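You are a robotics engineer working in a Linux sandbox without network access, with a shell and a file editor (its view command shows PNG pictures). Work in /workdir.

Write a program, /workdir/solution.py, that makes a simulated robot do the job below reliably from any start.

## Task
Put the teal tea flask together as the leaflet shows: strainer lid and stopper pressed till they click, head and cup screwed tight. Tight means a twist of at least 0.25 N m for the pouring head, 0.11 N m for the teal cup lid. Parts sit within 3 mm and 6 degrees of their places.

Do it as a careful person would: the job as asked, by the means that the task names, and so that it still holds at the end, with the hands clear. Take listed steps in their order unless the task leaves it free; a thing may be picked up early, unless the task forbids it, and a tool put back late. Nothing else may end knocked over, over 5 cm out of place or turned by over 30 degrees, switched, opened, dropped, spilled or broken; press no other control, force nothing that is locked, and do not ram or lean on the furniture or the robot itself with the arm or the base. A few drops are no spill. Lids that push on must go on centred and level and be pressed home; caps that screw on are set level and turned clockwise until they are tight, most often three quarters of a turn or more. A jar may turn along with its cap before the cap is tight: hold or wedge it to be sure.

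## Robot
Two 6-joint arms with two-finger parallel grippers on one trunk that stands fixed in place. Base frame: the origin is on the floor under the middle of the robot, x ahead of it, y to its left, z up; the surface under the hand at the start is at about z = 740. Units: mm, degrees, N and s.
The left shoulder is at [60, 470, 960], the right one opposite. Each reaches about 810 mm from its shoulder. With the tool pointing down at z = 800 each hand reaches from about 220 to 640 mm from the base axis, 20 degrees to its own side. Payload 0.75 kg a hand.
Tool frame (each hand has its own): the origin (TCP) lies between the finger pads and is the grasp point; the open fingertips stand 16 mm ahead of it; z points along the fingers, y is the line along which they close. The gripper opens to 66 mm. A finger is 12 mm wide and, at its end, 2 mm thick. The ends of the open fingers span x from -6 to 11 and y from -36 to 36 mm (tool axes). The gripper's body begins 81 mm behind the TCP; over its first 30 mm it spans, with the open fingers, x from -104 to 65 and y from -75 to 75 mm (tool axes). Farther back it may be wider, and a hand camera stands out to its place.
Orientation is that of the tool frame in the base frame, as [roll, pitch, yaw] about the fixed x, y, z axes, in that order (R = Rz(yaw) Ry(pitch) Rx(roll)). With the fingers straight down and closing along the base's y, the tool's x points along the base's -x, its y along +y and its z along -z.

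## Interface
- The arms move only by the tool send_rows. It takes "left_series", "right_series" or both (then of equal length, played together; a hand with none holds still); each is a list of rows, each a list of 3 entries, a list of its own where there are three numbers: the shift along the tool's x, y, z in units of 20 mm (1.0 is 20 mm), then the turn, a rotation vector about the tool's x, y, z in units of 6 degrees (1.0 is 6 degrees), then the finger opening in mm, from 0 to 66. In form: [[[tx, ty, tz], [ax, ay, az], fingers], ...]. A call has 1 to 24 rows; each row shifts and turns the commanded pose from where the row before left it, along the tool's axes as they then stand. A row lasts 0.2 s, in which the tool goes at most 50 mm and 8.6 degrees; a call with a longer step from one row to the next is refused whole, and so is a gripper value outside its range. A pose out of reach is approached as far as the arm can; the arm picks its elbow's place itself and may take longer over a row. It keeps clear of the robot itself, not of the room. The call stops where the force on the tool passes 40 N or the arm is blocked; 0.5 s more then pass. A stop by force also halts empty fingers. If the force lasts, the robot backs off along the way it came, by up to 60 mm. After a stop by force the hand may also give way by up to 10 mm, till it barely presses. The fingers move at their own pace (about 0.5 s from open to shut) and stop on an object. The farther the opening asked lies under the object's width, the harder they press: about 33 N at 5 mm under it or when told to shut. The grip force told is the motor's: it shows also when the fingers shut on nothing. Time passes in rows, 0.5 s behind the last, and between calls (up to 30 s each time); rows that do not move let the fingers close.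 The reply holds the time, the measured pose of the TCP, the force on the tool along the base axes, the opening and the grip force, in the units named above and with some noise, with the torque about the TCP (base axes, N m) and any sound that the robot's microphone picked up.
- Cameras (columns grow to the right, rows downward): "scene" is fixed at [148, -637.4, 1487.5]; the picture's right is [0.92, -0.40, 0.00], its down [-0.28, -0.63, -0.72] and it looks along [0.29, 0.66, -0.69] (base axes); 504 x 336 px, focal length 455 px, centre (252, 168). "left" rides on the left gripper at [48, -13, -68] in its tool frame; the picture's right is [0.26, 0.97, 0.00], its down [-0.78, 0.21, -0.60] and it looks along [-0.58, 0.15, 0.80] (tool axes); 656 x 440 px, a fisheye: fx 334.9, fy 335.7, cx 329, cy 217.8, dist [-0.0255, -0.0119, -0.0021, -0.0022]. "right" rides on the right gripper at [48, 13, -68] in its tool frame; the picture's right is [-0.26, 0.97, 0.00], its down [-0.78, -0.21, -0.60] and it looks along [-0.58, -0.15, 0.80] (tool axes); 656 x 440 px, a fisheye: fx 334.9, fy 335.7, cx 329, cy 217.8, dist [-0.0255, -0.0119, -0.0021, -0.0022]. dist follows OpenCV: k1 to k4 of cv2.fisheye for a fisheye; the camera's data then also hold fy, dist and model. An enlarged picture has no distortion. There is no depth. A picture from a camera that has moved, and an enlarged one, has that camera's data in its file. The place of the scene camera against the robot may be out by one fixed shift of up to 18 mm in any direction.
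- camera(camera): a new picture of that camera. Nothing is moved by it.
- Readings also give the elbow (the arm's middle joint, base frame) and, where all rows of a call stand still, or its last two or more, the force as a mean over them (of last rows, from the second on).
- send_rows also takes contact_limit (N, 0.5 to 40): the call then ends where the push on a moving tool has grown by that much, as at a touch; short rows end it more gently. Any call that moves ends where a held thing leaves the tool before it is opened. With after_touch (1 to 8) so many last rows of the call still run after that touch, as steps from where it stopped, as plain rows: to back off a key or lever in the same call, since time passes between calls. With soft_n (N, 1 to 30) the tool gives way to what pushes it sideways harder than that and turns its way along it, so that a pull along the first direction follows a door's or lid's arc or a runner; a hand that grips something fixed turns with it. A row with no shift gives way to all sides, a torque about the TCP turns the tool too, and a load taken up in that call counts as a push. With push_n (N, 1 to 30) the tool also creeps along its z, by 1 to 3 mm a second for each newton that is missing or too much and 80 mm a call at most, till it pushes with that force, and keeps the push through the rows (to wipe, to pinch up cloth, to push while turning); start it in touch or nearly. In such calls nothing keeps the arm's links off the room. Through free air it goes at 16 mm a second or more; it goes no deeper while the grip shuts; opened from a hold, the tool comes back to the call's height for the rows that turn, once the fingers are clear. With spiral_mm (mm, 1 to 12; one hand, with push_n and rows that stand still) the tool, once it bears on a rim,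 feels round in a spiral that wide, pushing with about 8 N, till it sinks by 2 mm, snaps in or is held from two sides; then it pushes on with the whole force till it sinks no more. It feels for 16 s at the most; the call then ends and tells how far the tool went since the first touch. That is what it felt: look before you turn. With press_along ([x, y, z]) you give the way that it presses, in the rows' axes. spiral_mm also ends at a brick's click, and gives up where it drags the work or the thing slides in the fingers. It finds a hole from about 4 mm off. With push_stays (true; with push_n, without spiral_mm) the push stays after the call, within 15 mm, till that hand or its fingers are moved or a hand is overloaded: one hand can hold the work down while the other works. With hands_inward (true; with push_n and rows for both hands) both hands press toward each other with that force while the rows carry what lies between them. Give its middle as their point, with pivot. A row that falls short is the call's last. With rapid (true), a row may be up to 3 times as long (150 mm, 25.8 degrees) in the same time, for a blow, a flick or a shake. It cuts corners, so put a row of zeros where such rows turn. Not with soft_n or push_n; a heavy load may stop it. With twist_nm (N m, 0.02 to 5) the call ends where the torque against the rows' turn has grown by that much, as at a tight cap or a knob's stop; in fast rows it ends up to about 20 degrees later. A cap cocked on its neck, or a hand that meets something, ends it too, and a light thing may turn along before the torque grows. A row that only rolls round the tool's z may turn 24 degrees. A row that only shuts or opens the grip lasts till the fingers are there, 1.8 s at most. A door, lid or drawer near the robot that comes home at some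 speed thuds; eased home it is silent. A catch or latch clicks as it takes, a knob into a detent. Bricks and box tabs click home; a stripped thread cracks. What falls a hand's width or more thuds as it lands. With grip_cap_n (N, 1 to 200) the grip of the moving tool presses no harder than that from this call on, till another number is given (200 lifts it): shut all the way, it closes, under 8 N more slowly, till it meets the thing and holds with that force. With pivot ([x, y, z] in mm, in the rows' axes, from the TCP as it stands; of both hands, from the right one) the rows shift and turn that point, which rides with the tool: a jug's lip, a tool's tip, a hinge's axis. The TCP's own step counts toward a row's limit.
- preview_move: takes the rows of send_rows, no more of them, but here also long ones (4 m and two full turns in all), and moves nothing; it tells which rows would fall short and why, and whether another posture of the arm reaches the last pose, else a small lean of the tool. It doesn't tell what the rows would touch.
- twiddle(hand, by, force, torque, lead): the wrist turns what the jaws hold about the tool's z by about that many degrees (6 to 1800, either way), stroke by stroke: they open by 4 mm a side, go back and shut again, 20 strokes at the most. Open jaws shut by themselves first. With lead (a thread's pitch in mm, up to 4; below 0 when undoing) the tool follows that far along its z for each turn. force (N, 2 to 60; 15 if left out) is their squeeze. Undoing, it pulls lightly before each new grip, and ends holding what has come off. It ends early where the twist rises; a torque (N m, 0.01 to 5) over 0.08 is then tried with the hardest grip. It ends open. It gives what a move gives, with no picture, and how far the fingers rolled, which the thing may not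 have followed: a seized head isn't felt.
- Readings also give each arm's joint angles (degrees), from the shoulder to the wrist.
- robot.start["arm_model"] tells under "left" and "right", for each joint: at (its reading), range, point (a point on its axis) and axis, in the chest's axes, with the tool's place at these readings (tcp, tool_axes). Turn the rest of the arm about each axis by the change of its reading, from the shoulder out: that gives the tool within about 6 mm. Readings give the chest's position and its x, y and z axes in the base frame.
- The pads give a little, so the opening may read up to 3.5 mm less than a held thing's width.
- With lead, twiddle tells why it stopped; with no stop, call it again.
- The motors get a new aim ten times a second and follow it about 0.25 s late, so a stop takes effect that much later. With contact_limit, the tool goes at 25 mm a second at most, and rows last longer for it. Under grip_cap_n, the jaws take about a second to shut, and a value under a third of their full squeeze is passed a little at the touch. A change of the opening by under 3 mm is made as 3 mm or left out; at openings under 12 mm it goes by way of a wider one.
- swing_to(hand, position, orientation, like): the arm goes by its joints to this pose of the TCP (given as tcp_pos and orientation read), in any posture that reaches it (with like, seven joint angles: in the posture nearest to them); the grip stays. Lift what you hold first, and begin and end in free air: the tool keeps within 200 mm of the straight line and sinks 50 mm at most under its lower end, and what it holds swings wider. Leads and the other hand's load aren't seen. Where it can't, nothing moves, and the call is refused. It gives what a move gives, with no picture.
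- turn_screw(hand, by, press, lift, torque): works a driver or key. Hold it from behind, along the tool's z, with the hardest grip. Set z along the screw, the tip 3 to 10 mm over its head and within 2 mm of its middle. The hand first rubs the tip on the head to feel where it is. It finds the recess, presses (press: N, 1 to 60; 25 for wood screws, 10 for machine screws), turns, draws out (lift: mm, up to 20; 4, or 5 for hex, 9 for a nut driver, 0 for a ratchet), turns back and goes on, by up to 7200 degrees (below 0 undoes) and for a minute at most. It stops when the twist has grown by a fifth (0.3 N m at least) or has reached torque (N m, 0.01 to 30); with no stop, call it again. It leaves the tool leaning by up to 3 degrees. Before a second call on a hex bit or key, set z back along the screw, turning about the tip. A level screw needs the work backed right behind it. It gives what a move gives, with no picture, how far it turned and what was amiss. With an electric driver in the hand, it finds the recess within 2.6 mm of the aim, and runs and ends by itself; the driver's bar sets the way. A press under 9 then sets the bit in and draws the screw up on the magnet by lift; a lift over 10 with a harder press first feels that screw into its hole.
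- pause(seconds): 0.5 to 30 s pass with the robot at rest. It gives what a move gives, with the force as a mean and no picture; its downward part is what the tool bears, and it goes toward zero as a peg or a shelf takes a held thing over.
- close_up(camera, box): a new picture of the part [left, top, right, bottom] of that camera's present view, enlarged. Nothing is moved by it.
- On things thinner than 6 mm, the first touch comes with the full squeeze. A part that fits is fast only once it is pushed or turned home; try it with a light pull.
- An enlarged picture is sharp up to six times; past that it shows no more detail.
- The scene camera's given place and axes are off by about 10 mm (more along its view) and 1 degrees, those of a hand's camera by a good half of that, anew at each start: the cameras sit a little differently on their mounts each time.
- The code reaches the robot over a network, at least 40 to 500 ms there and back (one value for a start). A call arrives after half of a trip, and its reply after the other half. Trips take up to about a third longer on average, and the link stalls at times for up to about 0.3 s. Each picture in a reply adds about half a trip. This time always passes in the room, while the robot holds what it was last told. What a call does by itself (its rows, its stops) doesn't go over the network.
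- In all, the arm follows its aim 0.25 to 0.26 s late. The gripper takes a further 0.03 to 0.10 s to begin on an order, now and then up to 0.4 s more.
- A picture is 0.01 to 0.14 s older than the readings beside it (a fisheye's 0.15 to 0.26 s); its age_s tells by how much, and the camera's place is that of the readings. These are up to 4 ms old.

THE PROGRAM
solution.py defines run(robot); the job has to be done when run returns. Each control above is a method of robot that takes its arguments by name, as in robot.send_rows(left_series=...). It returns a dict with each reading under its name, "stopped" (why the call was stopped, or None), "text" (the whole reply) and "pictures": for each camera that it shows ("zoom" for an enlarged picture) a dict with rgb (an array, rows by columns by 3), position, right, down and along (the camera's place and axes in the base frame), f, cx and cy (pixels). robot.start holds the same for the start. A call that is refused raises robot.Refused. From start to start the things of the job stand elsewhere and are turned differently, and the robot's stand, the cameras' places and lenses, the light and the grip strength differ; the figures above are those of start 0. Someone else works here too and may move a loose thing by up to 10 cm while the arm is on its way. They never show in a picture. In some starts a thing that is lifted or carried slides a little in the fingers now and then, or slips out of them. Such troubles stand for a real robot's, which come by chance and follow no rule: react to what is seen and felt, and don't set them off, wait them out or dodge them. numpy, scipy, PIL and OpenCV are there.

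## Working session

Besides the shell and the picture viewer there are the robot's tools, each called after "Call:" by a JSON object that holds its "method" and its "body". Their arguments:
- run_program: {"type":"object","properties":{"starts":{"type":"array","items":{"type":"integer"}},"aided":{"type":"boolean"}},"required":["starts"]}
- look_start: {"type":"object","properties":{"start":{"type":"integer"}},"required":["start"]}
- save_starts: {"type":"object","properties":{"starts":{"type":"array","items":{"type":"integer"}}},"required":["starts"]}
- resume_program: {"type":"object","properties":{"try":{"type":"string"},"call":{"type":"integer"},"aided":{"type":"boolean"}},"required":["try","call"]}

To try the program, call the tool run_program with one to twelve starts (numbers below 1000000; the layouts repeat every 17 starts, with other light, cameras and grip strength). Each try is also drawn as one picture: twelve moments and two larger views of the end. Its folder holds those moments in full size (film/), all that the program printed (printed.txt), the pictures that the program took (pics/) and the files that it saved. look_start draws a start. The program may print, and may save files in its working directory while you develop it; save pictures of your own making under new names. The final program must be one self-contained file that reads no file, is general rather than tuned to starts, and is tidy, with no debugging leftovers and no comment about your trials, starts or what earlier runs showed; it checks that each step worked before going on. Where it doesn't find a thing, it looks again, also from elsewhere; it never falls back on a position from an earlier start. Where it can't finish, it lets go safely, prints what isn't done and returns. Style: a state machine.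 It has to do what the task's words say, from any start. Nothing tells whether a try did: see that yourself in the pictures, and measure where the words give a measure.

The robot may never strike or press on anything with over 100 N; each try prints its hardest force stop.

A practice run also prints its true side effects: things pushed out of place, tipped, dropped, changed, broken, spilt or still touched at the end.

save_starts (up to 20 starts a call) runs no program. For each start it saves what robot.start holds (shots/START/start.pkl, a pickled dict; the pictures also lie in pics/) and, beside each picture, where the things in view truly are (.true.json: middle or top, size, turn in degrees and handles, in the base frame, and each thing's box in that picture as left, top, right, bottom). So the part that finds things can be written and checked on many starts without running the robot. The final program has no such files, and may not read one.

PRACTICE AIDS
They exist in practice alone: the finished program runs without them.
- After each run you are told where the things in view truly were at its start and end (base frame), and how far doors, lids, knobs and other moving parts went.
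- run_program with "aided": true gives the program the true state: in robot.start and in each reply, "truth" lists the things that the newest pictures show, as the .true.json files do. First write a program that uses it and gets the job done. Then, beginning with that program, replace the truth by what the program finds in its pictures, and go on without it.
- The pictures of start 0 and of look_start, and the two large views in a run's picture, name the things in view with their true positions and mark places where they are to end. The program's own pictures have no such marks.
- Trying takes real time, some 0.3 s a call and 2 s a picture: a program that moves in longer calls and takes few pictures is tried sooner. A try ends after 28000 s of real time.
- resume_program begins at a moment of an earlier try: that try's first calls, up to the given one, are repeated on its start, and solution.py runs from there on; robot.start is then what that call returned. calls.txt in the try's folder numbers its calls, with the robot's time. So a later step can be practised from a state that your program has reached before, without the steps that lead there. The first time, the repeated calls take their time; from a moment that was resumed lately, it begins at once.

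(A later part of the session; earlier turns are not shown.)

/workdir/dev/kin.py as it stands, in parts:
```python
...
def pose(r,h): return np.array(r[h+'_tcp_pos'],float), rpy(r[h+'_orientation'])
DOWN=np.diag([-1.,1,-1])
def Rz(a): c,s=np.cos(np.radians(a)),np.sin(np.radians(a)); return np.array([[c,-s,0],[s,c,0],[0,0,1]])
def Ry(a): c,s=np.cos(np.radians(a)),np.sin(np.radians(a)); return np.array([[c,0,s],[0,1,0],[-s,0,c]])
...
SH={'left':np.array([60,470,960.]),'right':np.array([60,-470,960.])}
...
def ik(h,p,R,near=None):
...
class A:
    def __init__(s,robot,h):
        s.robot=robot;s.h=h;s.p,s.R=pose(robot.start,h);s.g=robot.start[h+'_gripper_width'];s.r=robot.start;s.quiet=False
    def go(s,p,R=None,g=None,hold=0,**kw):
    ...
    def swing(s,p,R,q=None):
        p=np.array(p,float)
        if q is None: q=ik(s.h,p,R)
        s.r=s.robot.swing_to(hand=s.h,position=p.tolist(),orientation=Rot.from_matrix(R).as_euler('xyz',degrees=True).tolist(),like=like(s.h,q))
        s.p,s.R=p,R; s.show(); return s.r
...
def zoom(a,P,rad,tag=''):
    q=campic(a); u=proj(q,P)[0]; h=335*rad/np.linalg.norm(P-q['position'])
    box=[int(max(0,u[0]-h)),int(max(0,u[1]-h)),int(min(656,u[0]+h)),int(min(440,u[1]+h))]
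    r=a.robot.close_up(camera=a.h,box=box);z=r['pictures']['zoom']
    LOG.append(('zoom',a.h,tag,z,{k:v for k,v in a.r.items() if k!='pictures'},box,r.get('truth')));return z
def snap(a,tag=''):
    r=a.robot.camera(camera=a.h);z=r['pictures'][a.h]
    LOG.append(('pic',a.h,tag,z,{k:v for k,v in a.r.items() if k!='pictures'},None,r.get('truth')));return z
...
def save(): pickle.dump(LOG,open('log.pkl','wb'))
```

```bash
cd /workdir; cat > /tmp/k.py <<'EOF'
import pickle,numpy as np,sys
sys.path.insert(0,'dev')
from kin import *
np.set_printoptions(suppress=True,precision=2,linewidth=200)
for s in (0,):
    log=pickle.load(open(f'runs/005_start{s}/log.pkl','rb'))
    for h,i0 in (('left',3),):
        q0=ik(h,log[i0-1][2],log[i0-1][3])
        for e in log[i0:i0+60]:
            qc=ik(h,e[2],e[3]);qm=ik(h,*pose(e[4],h))
            print(qc-q0,qm-q0,pose(e[4],h)[0])
EOF
python3 /tmp/k.py
```

```text
[ 2.  0. -0.  0.  0.  0.] [ 1.82  0.72  0.31 -0.02  0.17  0.02] [333.6  10.4 921.7]
[ 2.3  0.  -0.  -0.   0.   0. ] [ 2.11  0.67  0.39 -0.02  0.14  0.01] [335.8  11.9 921.7]
[ 1.7  0.  -0.   0.   0.  -0. ] [ 1.83  0.73  0.3  -0.02  0.17  0.03] [333.7  10.4 921.6]
[ 1.1 -0.   0.   0.  -0.  -0. ] [ 1.17  0.69  0.36 -0.02  0.15 -0.13] [328.3   7.4 921.7]
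[ 0.5  0.  -0.   0.  -0.  -0. ] [ 0.58  0.71  0.38 -0.02  0.11 -0.12] [323.5   4.6 921.4]
[-0.1  0.  -0.  -0.  -0.  -0. ] [-0.07  0.65  0.48  0.07 -0.03 -0.28] [318.6   1.7 921.4]
[-2.  0. -0. -0.  0.  0.] [-1.82  0.61  0.52 -0.02 -0.13 -0.12] [304.   -6.3 921.6]
[-1.4  0.  -0.   0.   0.  -0. ] [-1.69  0.7   0.36  0.08 -0.05 -0.2 ] [305.5  -5.9 921.6]
[-0.8 -0.   0.  -0.  -0.   0. ] [-1.02  0.67  0.44  0.08 -0.11  0.07] [311.   -2.9 921.4]
[ 0.  0. -0.  0. -0. -0.] [-0.17  0.74  0.59  0.08 -0.23  0.02] [317.9   1.1 920. ]
[0. 2. 0. 0. 0. 0.] [-0.15  2.15  0.54  0.06 -0.19  0.05] [317.5   2.1 907.1]
[ 0.   2.3 -0.   0.   0.   0. ] [-0.16  2.92  0.54  0.04  0.04  0.04] [316.6   3.4 900. ]
[ 0.   1.7 -0.  -0.   0.  -0. ] [-0.14  2.91  0.5   0.05  0.09  0.16] [316.8   3.5 900.3]
[ 0.   1.1  0.  -0.   0.   0. ] [-0.14  2.88  0.49  0.03 -0.07 -0.14] [317.    2.9 900.6]
[ 0.   0.5 -0.   0.   0.   0. ] [-0.12  2.88  0.33  0.03  0.28 -0.12] [316.9   3.5 901.4]
[ 0.  -0.1 -0.   0.   0.   0. ] [-0.07  2.79  0.4  -0.06  0.01 -0.06] [317.4   2.9 901.9]
[ 0. -2.  0. -0.  0.  0.] [-0.03  0.76  0.32 -0.12  0.01 -0.02] [318.5   1.2 921.2]
[ 0.  -1.4  0.  -0.   0.   0. ] [-0.03  0.75  0.27 -0.12  0.08 -0.02] [318.5   1.2 921.6]
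[ 0.  -0.8  0.  -0.   0.   0. ] [-0.05  0.67  0.42 -0.12 -0.08 -0.04] [318.4   1.1 921.6]
[ 0.  0. -0.  0. -0. -0.] [-0.07  0.72  0.32 -0.02 -0.04 -0.07] [318.6   1.  921.6]
[ 0.  0.  2.  0. -0.  0.] [-0.05  0.8   1.9  -0.05  0.09 -0.05] [315.3   7.1 912.8]
[0.  0.  2.3 0.  0.  0. ] [-0.05  0.75  2.05 -0.05 -0.   -0.05] [315.2   7.3 912.5]
[-0.  -0.   1.7 -0.  -0.  -0. ] [-0.05  0.75  2.11  0.04  0.04 -0.06] [315.3   7.8 912.2]
[ 0.   0.   1.1 -0.  -0.   0. ] [-0.07  0.84  1.76  0.05  0.09 -0.08] [315.7   6.7 913.1]
[ 0.   0.   0.5 -0.  -0.  -0. ] [-0.04  0.79  1.04 -0.04  0.17 -0.04] [317.    4.3 917.3]
[ 0.  -0.  -0.1  0.  -0.   0. ] [-0.02  0.84  0.2  -0.02  0.16 -0.02] [318.9   1.5 921.1]
[ 0.  0. -2.  0. -0.  0.] [-0.04  0.82 -0.88  0.01 -0.24 -0.04] [321.5  -3.5 926.9]
[ 0.   0.  -1.4  0.  -0.   0. ] [-0.04  0.89 -1.04  0.   -0.05 -0.04] [321.5  -3.4 927.1]
[ 0.   0.  -0.8 -0.  -0.   0. ] [-0.02  0.84 -0.77 -0.   -0.07 -0.02] [321.2  -2.5 926.1]
[ 0.  0. -0.  0. -0. -0.] [-0.02  0.93 -0.41 -0.01  0.18 -0.02] [320.   -0.5 923.4]
[ 0.  0. -0.  4. -0. -0.] [-0.02  0.92  0.01  3.7   0.03  0.11] [330.8   6.7 921.8]
[ 0.   0.  -0.   4.6 -0.   0. ] [-0.05  0.96 -0.05  4.2   0.15  0.05] [332.    7.6 921.8]
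[ 0.   0.  -0.   3.4 -0.  -0. ] [-0.04  0.95 -0.03  3.49  0.15  0.01] [329.9   6.5 921.7]
[ 0.   0.  -0.   2.2 -0.  -0. ] [-0.04  0.99 -0.05  2.39  0.3   0.1 ] [326.3   5.1 921.2]
[ 0.  0. -0.  1. -0. -0.] [-0.05  0.94  0.05  1.29  0.03  0.06] [323.1   2.7 921. ]
[ 0.   0.  -0.  -0.2 -0.  -0. ] [-0.04  1.01 -0.03 -0.02  0.12  0.06] [319.2   0.6 920.7]
[ 0.  0. -0. -4. -0. -0.] [-0.06  0.92  0.21 -3.84 -0.02 -0.08] [307.2  -5.6 920.7]
[ 0.   0.  -0.  -2.8 -0.  -0. ] [-0.03  1.01  0.08 -3.03  0.05 -0.01] [310.   -4.3 920.4]
[ 0.   0.  -0.  -1.6 -0.   0. ] [-0.04  0.97  0.29 -1.63 -0.09 -0.02] [314.   -1.7 919.5]
[ 0.  0. -0.  0. -0. -0.] [-0.06  0.97  0.34 -0.12 -0.11 -0.05] [318.4   0.9 919.2]
[ 0.  0. -0.  0.  4. -0.] [-0.02  0.96  0.5  -0.09  3.23 -0.01] [312.9  11.9 919. ]
[ 0.   0.  -0.   0.   4.6  0. ] [-0.02  1.01  0.44 -0.01  4.35 -0.02] [311.3  15.2 919.2]
[ 0.   0.  -0.   0.   3.4 -0. ] [ 0.01  1.    0.26 -0.09  3.44  0.01] [313.2  11.8 919.9]
[ 0.   0.  -0.   0.   2.2 -0. ] [-0.01  1.04  0.22 -0.07  2.34 -0.01] [315.    8.3 919.5]
[ 0.  0. -0.  0.  1.  0.] [-0.04  1.12  0.08 -0.05  1.5  -0.04] [316.5   5.2 919.3]
[ 0.   0.  -0.   0.  -0.2 -0. ] [-0.03  1.04  0.26 -0.12 -0.2  -0.02] [318.9   0.5 918.9]
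[ 0.  0. -0.  0. -4. -0.] [-0.05  1.09  0.18 -0.05 -3.96 -0.04] [325.5 -11.2 919.1]
[ 0.   0.  -0.   0.  -2.8 -0. ] [-0.02  1.16  0.08 -0.07 -2.85 -0.01] [323.9  -8.  918.7]
[ 0.   0.  -0.   0.  -1.6 -0. ] [-0.02  1.07  0.26  0.01 -1.83 -0.03] [322.1  -4.2 918.6]
[ 0.  0. -0.  0. -0. -0.] [ 0.03  1.12  0.2  -0.02 -0.23 -0.07] [319.8   0.7 918.4]
[ 0.  0. -0.  0. -0.  4.] [ 0.03  1.07  0.31  0.05 -0.28  3.42] [319.9   1.  918.4]
[ 0.   0.  -0.   0.  -0.   4.6] [ 0.02  1.1   0.27  0.06 -0.17  4.11] [319.8   1.2 918.3]
[ 0.   0.  -0.   0.  -0.   3.4] [-0.02  1.2   0.22 -0.04 -0.12  3.88] [319.1   0.9 917.6]
[ 0.   0.  -0.   0.  -0.   2.2] [-0.01  1.17  0.3   0.04  0.13  2.49] [318.9   2.1 917.5]
[ 0.  0. -0.  0. -0.  1.] [-0.02  1.18  0.36  0.   -0.24  1.08] [319.2   1.1 917.1]
[ 0.   0.  -0.   0.  -0.  -0.2] [-0.    1.14  0.47 -0.12 -0.31  0.41] [318.9   1.1 916.9]
[ 0.  0. -0.  0. -0. -4.] [-0.    1.14  0.47 -0.11 -0.31 -3.89] [318.9   1.1 916.9]
[ 0.   0.  -0.   0.  -0.  -2.8] [-0.02  1.17  0.4  -0.02  0.13 -3.12] [318.4   2.3 917. ]
[ 0.   0.  -0.   0.  -0.  -1.6] [-0.01  1.22  0.31 -0.07 -0.03 -1.7 ] [318.8   1.5 917. ]
[ 0.  0. -0.  0. -0. -0.] [ 0.    1.23  0.31 -0.14 -0.04 -0.29] [318.7   1.4 916.9]
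```

```bash
cd /workdir
cat dev/kin.py > solution.py; cat >> solution.py <<'EOF'
def run(robot):
    L=A(robot,'left'); Rr=A(robot,'right')
    T={t['name']:t for t in robot.start['truth']}
    for a in (L,Rr): a.quiet=True
    def park(a): a.swing([300,SH[a.h][1]*.85,1020],DOWN)
    park(Rr);park(L)
    for n,t in T.items():
        if n in('ring rest','leaflet'): continue
        P=np.array(t['centre'])
        for a in (L,Rr):
            d=P[:2]-SH[a.h][:2]; D=np.linalg.norm(d); u=d/D; az=np.degrees(np.arctan2(d[1],d[0]))
            if D<520 or D>800: continue
            back=150 if 'body' in n else 110
            p=np.r_[P[:2]-u*back,805]
            ok=True
            for m,o in T.items():
                if m==n: continue
                v=np.array(o['centre'][:2])-P[:2]; al=v@u; side=abs(v[0]*u[1]-v[1]*u[0])
                if -420<al<0 and side<(125 if o['foot_top_z'][1]>765 else 45): ok=False
            if not ok: continue
            R=Rz(az)@Ry(-45)@DOWN
            a.swing(p+[0,0,170],R); a.go(p+[0,0,10],R,hold=2); zoom(a,P,max(t['size'])*.6+22,n)
            a.go(p+[0,0,170]);park(a);print(n,a.h)
            break
    for g in (66,50,30,12,0):
        for a in (L,Rr):
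            a.go(a.p,g=g,hold=4); snap(a,'f%d'%g)
    L.go(L.p,g=66,hold=3);Rr.go(Rr.p,g=66,hold=3)
    Rr.swing([280,-260,950],Rz(45)@Ry(-50)@DOWN)
    for az in (-150,-105,-60,-15,30):
        L.swing([380,90,950],Rz(az)@DOWN); zoom(Rr,np.array([380,90,1030.]),190,'hand%d'%az)
    save()
EOF
```

```text
(no output)
```

Call:
{"method": "run_program", "body": {"starts": [1,9,13], "aided": true}}

```text
start 1: the program crashed; ended at 6 s after 4 calls; force stops 0; side effects: none; picture: runs/006_start1/film.png
truly, at the start (base frame, mm): teal flask body middle [510.0, 53.0, 802.0], turned -151.0 degrees; grip sleeve middle [674.0, 278.0, 765.0], turned -86.0 degrees; orange seal middle [397.0, 184.0, 754.0], turned -80.0 degrees; carry ring middle [379.0, 282.0, 755.0], turned 100.0 degrees; leaf basket middle [312.0, 57.0, 770.0], turned -158.0 degrees; strainer lid middle [512.0, 210.0, 750.0], turned 61.0 degrees; pouring head middle [373.0, -350.0, 764.0], turned 13.0 degrees; red stopper middle [595.0, 52.0, 749.0], turned -175.0 degrees; teal cup lid middle [440.0, -73.0, 765.0], turned -167.0 degrees; ring rest middle [387.0, 238.0, 746.0], turned -80.0 degrees
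truly, at the end (base frame, mm): teal flask body middle [510.0, 53.0, 802.0], turned -151.0 degrees; grip sleeve middle [674.0, 278.0, 765.0], turned -86.0 degrees; orange seal middle [397.0, 184.0, 754.0], turned -80.0 degrees; carry ring middle [379.0, 282.0, 755.0], turned 100.0 degrees; leaf basket middle [312.0, 57.0, 770.0], turned -158.0 degrees; strainer lid middle [512.0, 210.0, 750.0], turned 61.0 degrees; pouring head middle [373.0, -350.0, 764.0], turned 13.0 degrees; teal cup lid middle [440.0, -73.0, 765.0], turned -167.0 degrees; ring rest middle [387.0, 238.0, 746.0], turned -80.0 degrees; leaflet middle [762.0, -64.0, 873.0], turned -100.0 degrees
Traceback (most recent call last):
  File "solution.py", line 118, in run
    a.swing(p+[0,0,170],R); a.go(p+[0,0,10],R,hold=2); zoom(a,P,max(t['size'])*.6+22,n)
                            ~~~~^^^^^^^^^^^^^^^^^^^^^
  File "solution.py", line 57, in go
    s.r=s.robot.send_rows(**{s.h+'_series':rr[i:i+24]},**kw)
        ~~~~~~~~~~~~~~~~~^^^^^^^^^^^^^^^^^^^^^^^^^^^^^^^^^^^
Refused: 66.1 is not a number from 0 to 66

start 9: the program ran to its end; ended at 49 s after 40 calls; force stops 0; side effects: none; picture: runs/006_start9/film.png
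truly, at the start (base frame, mm): teal flask body middle [453.0, -16.0, 802.0], turned -51.0 degrees; grip sleeve middle [306.0, 237.0, 765.0], turned -168.0 degrees; orange seal middle [525.0, 195.0, 754.0], turned -68.0 degrees; carry ring middle [488.0, 287.0, 755.0], turned 112.0 degrees; leaf basket middle [615.0, -141.0, 770.0], turned 141.0 degrees; strainer lid middle [377.0, 79.0, 750.0], turned 108.0 degrees; pouring head middle [320.0, -311.0, 764.0], turned -46.0 degrees; red stopper middle [547.0, 81.0, 749.0], turned 174.0 degrees; teal cup lid middle [332.0, 0.0, 765.0], turned -96.0 degrees; ring rest middle [505.0, 246.0, 746.0], turned -68.0 degrees
truly, at the end (base frame, mm): teal flask body middle [453.0, -16.0, 802.0], turned -51.0 degrees; grip sleeve middle [306.0, 237.0, 765.0], turned -168.0 degrees; orange seal middle [525.0, 195.0, 754.0], turned -68.0 degrees; carry ring middle [488.0, 287.0, 755.0], turned 112.0 degrees; leaf basket middle [615.0, -141.0, 770.0], turned 141.0 degrees; strainer lid middle [377.0, 79.0, 750.0], turned 108.0 degrees; pouring head middle [320.0, -311.0, 764.0], turned -46.0 degrees; red stopper middle [547.0, 81.0, 749.0], turned 174.0 degrees; teal cup lid middle [332.0, 0.0, 765.0], turned -96.0 degrees; ring rest middle [505.0, 246.0, 746.0], turned -68.0 degrees
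teal cup lid right

start 13: the program ran to its end; ended at 45 s after 35 calls; force stops 0; side effects: none; picture: runs/006_start13/film.png
truly, at the start (base frame, mm): teal flask body middle [494.0, -5.0, 802.0], turned -46.0 degrees; grip sleeve middle [495.0, 222.0, 765.0], turned 126.0 degrees; orange seal middle [378.0, 139.0, 754.0], turned -76.0 degrees; carry ring middle [354.0, 236.0, 755.0], turned 104.0 degrees; leaf basket middle [523.0, -261.0, 770.0], turned -136.0 degrees; strainer lid middle [441.0, -178.0, 750.0], turned 115.0 degrees; pouring head middle [267.0, 18.0, 764.0], turned -13.0 degrees; red stopper middle [552.0, -118.0, 749.0], turned 0.0 degrees; teal cup lid middle [258.0, -245.0, 765.0], turned -11.0 degrees; ring rest middle [365.0, 192.0, 746.0], turned -76.0 degrees
truly, at the end (base frame, mm): teal flask body middle [494.0, -5.0, 802.0], turned -46.0 degrees; grip sleeve middle [495.0, 222.0, 765.0], turned 126.0 degrees; orange seal middle [378.0, 139.0, 754.0], turned -76.0 degrees; carry ring middle [354.0, 236.0, 755.0], turned 104.0 degrees; leaf basket middle [523.0, -261.0, 770.0], turned -136.0 degrees; strainer lid middle [441.0, -178.0, 750.0], turned 115.0 degrees; pouring head middle [267.0, 18.0, 764.0], turned -13.0 degrees; red stopper middle [552.0, -118.0, 749.0], turned 0.0 degrees; teal cup lid middle [258.0, -245.0, 765.0], turned -11.0 degrees; ring rest middle [365.0, 192.0, 746.0], turned -76.0 degrees; leaflet middle [731.0, -132.0, 873.0], turned -81.0 degrees
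```

```bash
cd /workdir; sed -i "s/s.g=robot.start\[h+'_gripper_width'\]/s.g=66/" dev/kin.py; cat > dev/mont.py <<'EOF'
import cv2,numpy as np
def mont(ims,n=4,w=400,path='/tmp/a.png',labels=None):
    out=[]
    for i,m in enumerate(ims):
        h=int(round(w*m.shape[0]/m.shape[1])); m=cv2.resize(np.ascontiguousarray(m),(w,h),interpolation=cv2.INTER_AREA if m.shape[1]>=w else cv2.INTER_CUBIC)
        if labels: cv2.putText(m,str(labels[i]),(4,16),0,.5,(255,255,0),1,cv2.LINE_AA)
        out.append(m)
    rows=[]
    for i in range(0,len(out),n):
        r=out[i:i+n];H=max(m.shape[0] for m in r)
        r=[np.pad(m,((0,H-m.shape[0]),(0,0),(0,0))) for m in r]
        while len(r)<n: r.append(r[0]*0)
        rows.append(np.hstack(r))
    cv2.imwrite(path,np.vstack(rows)[:,:,::-1])
EOF
cat > /tmp/l.py <<'EOF'
import pickle,sys
sys.path.insert(0,'dev')
from mont import *
log=[e for e in pickle.load(open('runs/006_start9/log.pkl','rb')) if e[0]!='move']
H=[e for e in log if e[2].startswith('hand')]
mont([e[3]['rgb'][::-1,::-1] for e in H],3,520,labels=[e[2] for e in H])
log2=[e for e in pickle.load(open('runs/006_start13/log.pkl','rb')) if e[0]!='move']
H=[e for e in log if e[2] in('f66','f30','f0')]+[e for e in log2 if e[2] in('f66','f30','f0') and e[1]=='left']
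mont([e[3]['rgb'] for e in H],3,520,'/tmp/b.png',labels=[e[1]+e[2] for e in H])
EOF
python3 /tmp/l.py
```

```text
(no output)
```

View /tmp/a.png

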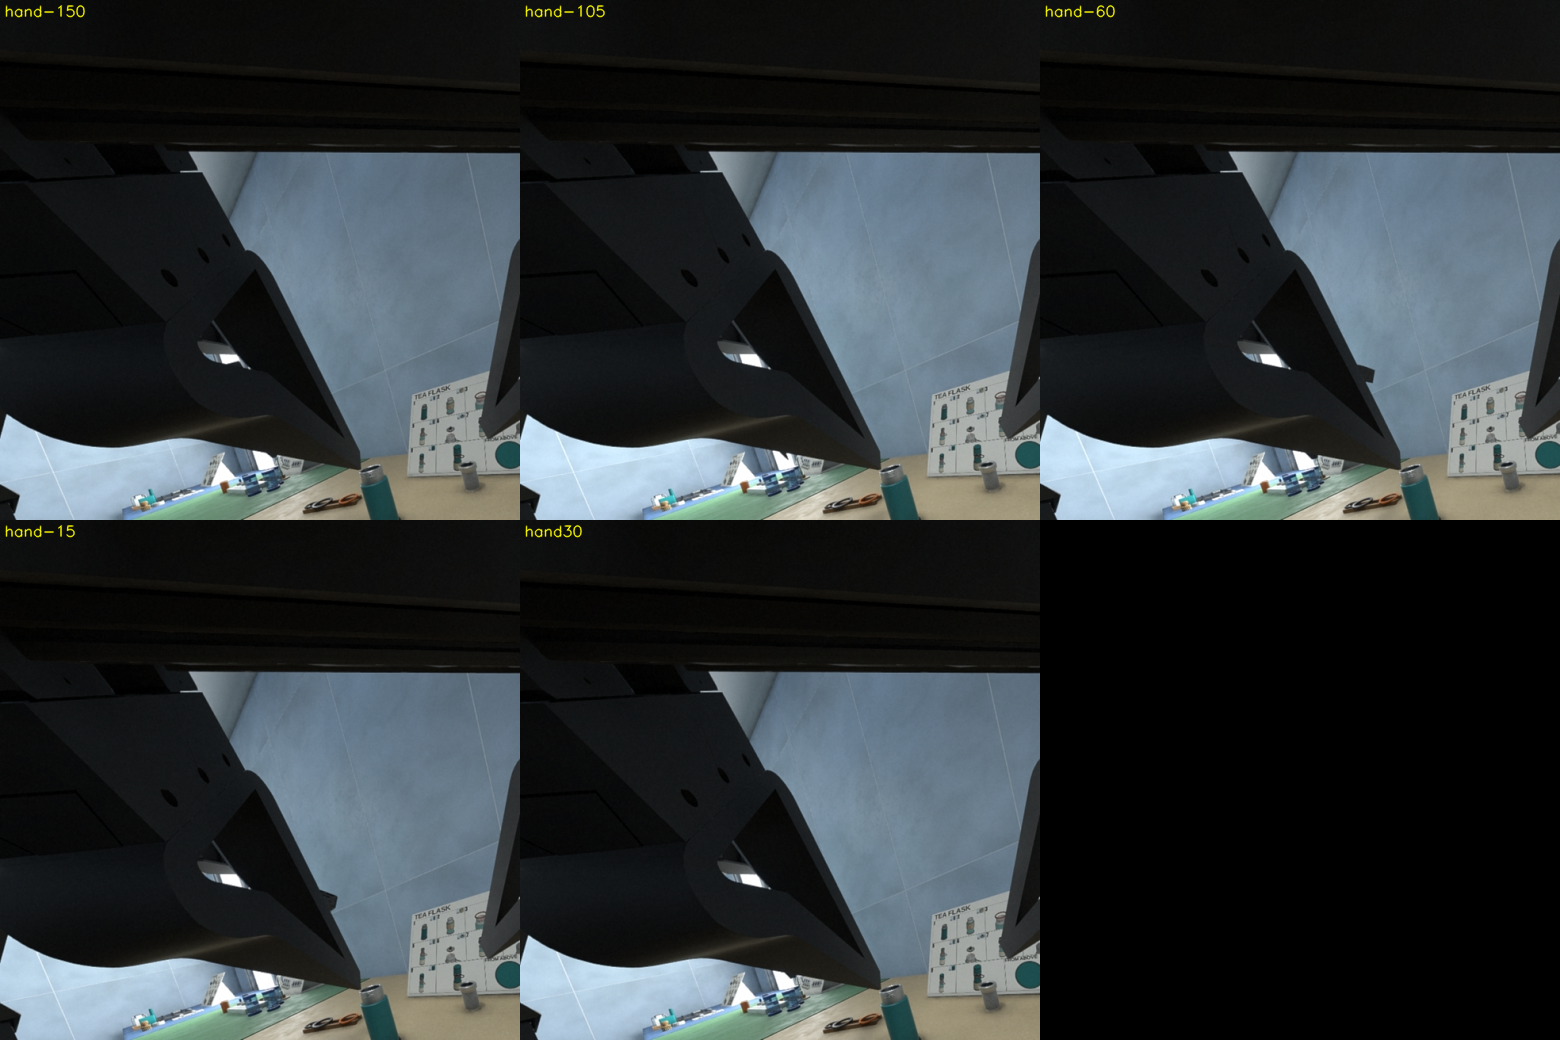

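View /tmp/b.png

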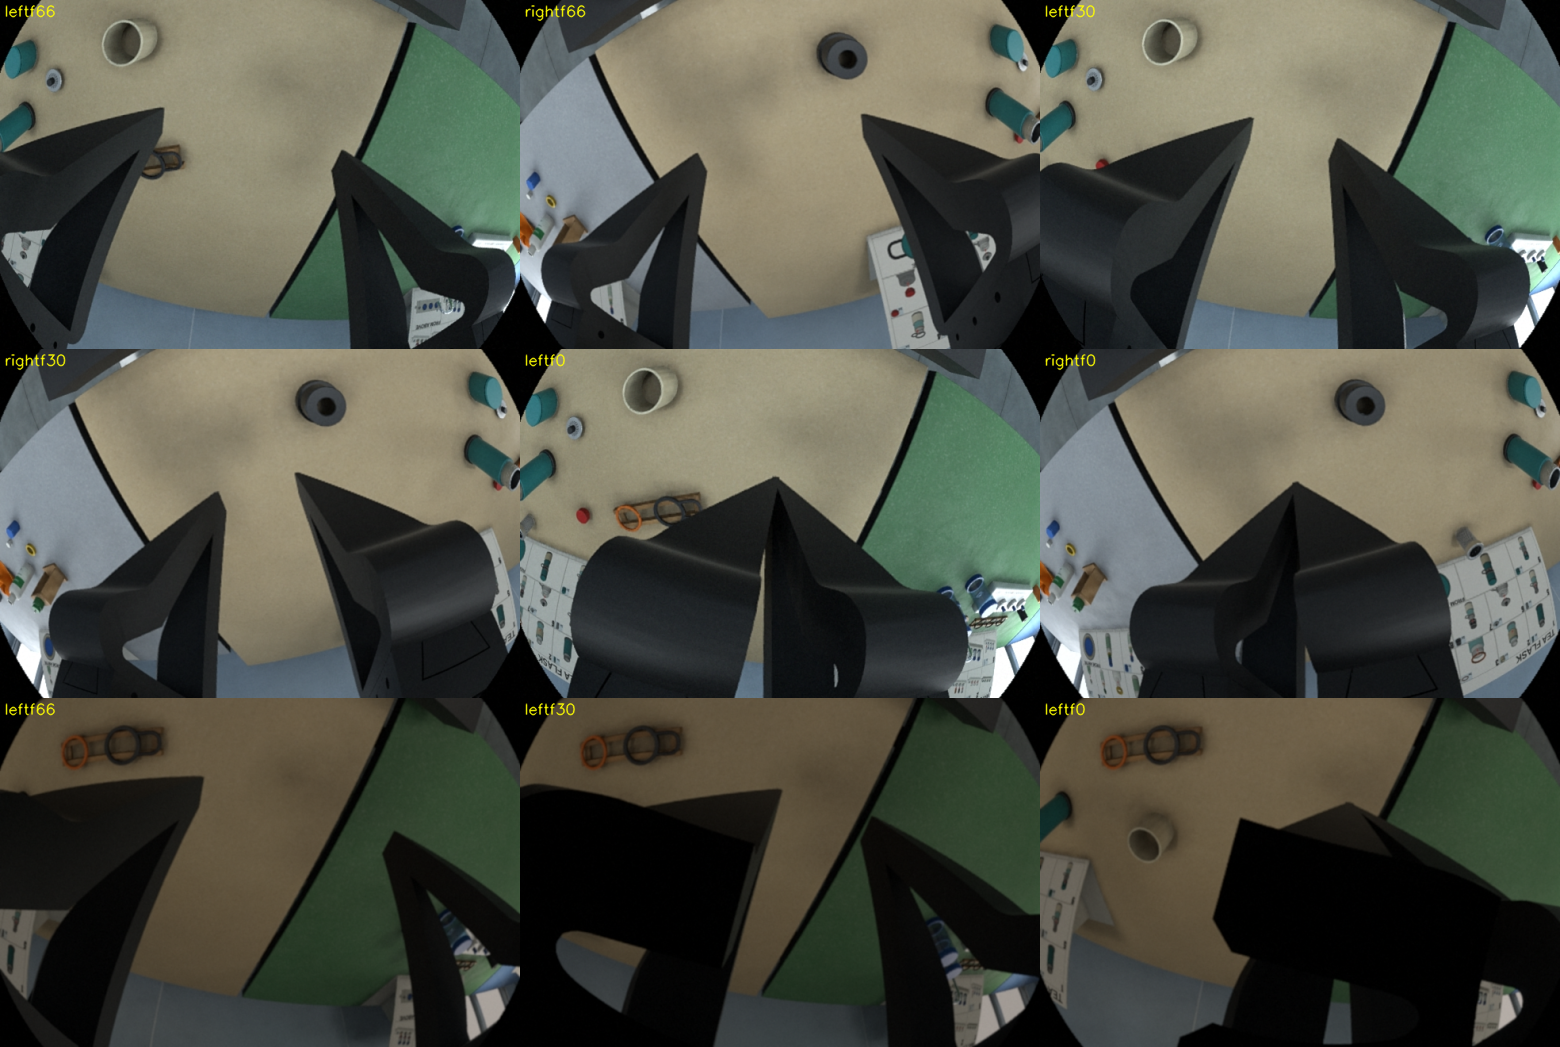

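```bash
cd /workdir; cat > /tmp/l.py <<'EOF'
import pickle,sys
sys.path.insert(0,'dev')
from mont import *
ims=[];lb=[]
for s in range(17):
    st=pickle.load(open(f'shots/{s}/start.pkl','rb'))
    for h in('left','right'): ims.append(st['pictures'][h]['rgb']);lb.append(f'{s}{h}')
mont(ims,6,328,labels=lb)
EOF
python3 /tmp/l.py
```

```text
(no output)
```

View /tmp/a.png

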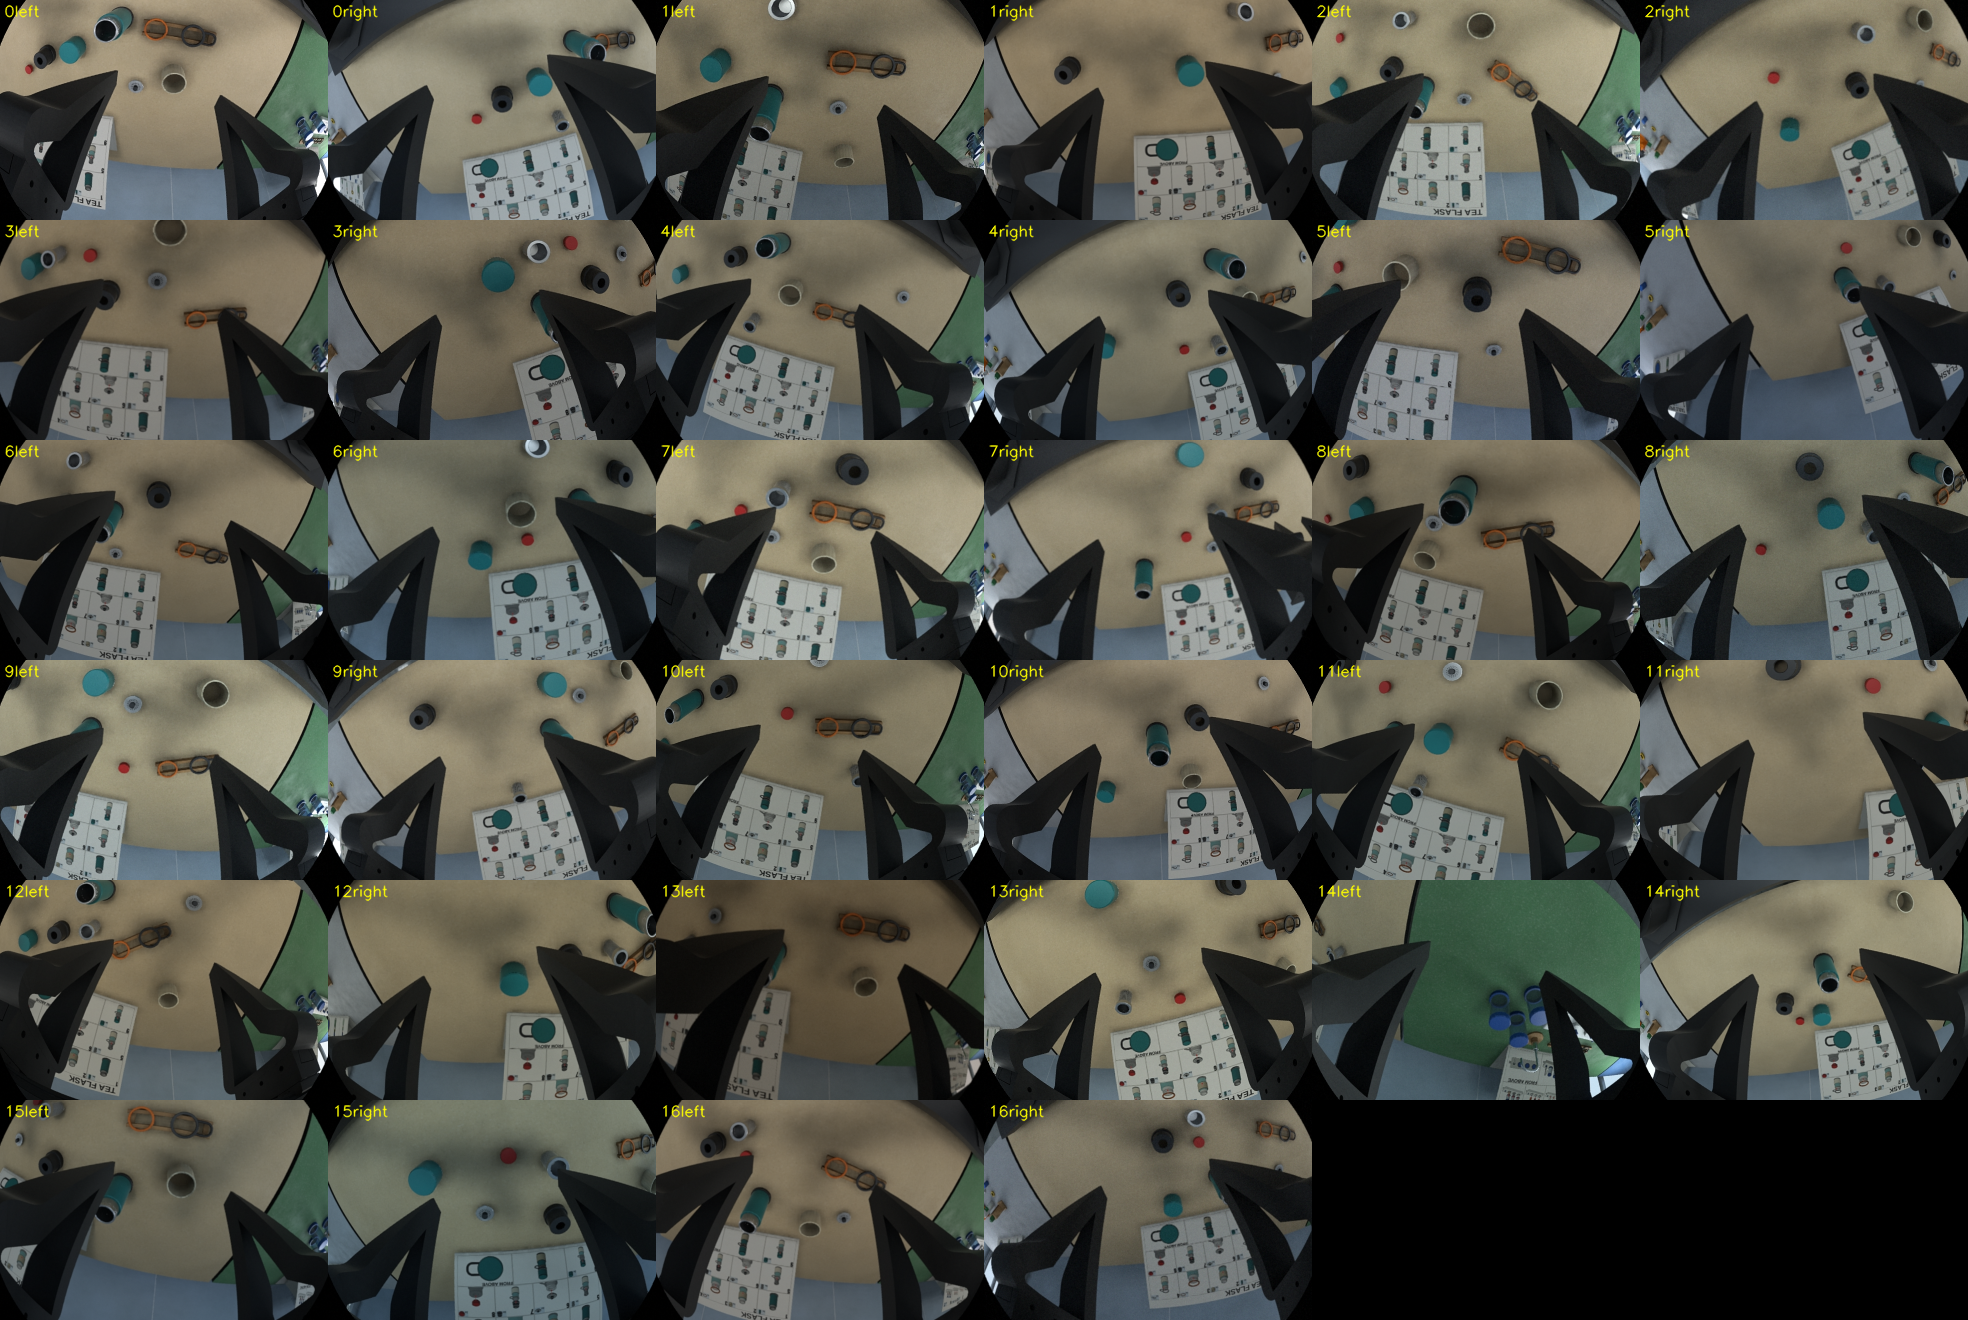

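```bash
cd /workdir; cat > /tmp/l.py <<'EOF'
import pickle,sys
sys.path.insert(0,'dev')
from mont import *
log=pickle.load(open('runs/004_start0/log.pkl','rb'))
g=lambda i:(255*(log[i][3]['rgb'][::-1,::-1]/255.)**.75).astype(np.uint8)
mont([g(i) for i in (2,0,14,16,22,19)],3,656)
EOF
python3 /tmp/l.py
```

```text
(no output)
```

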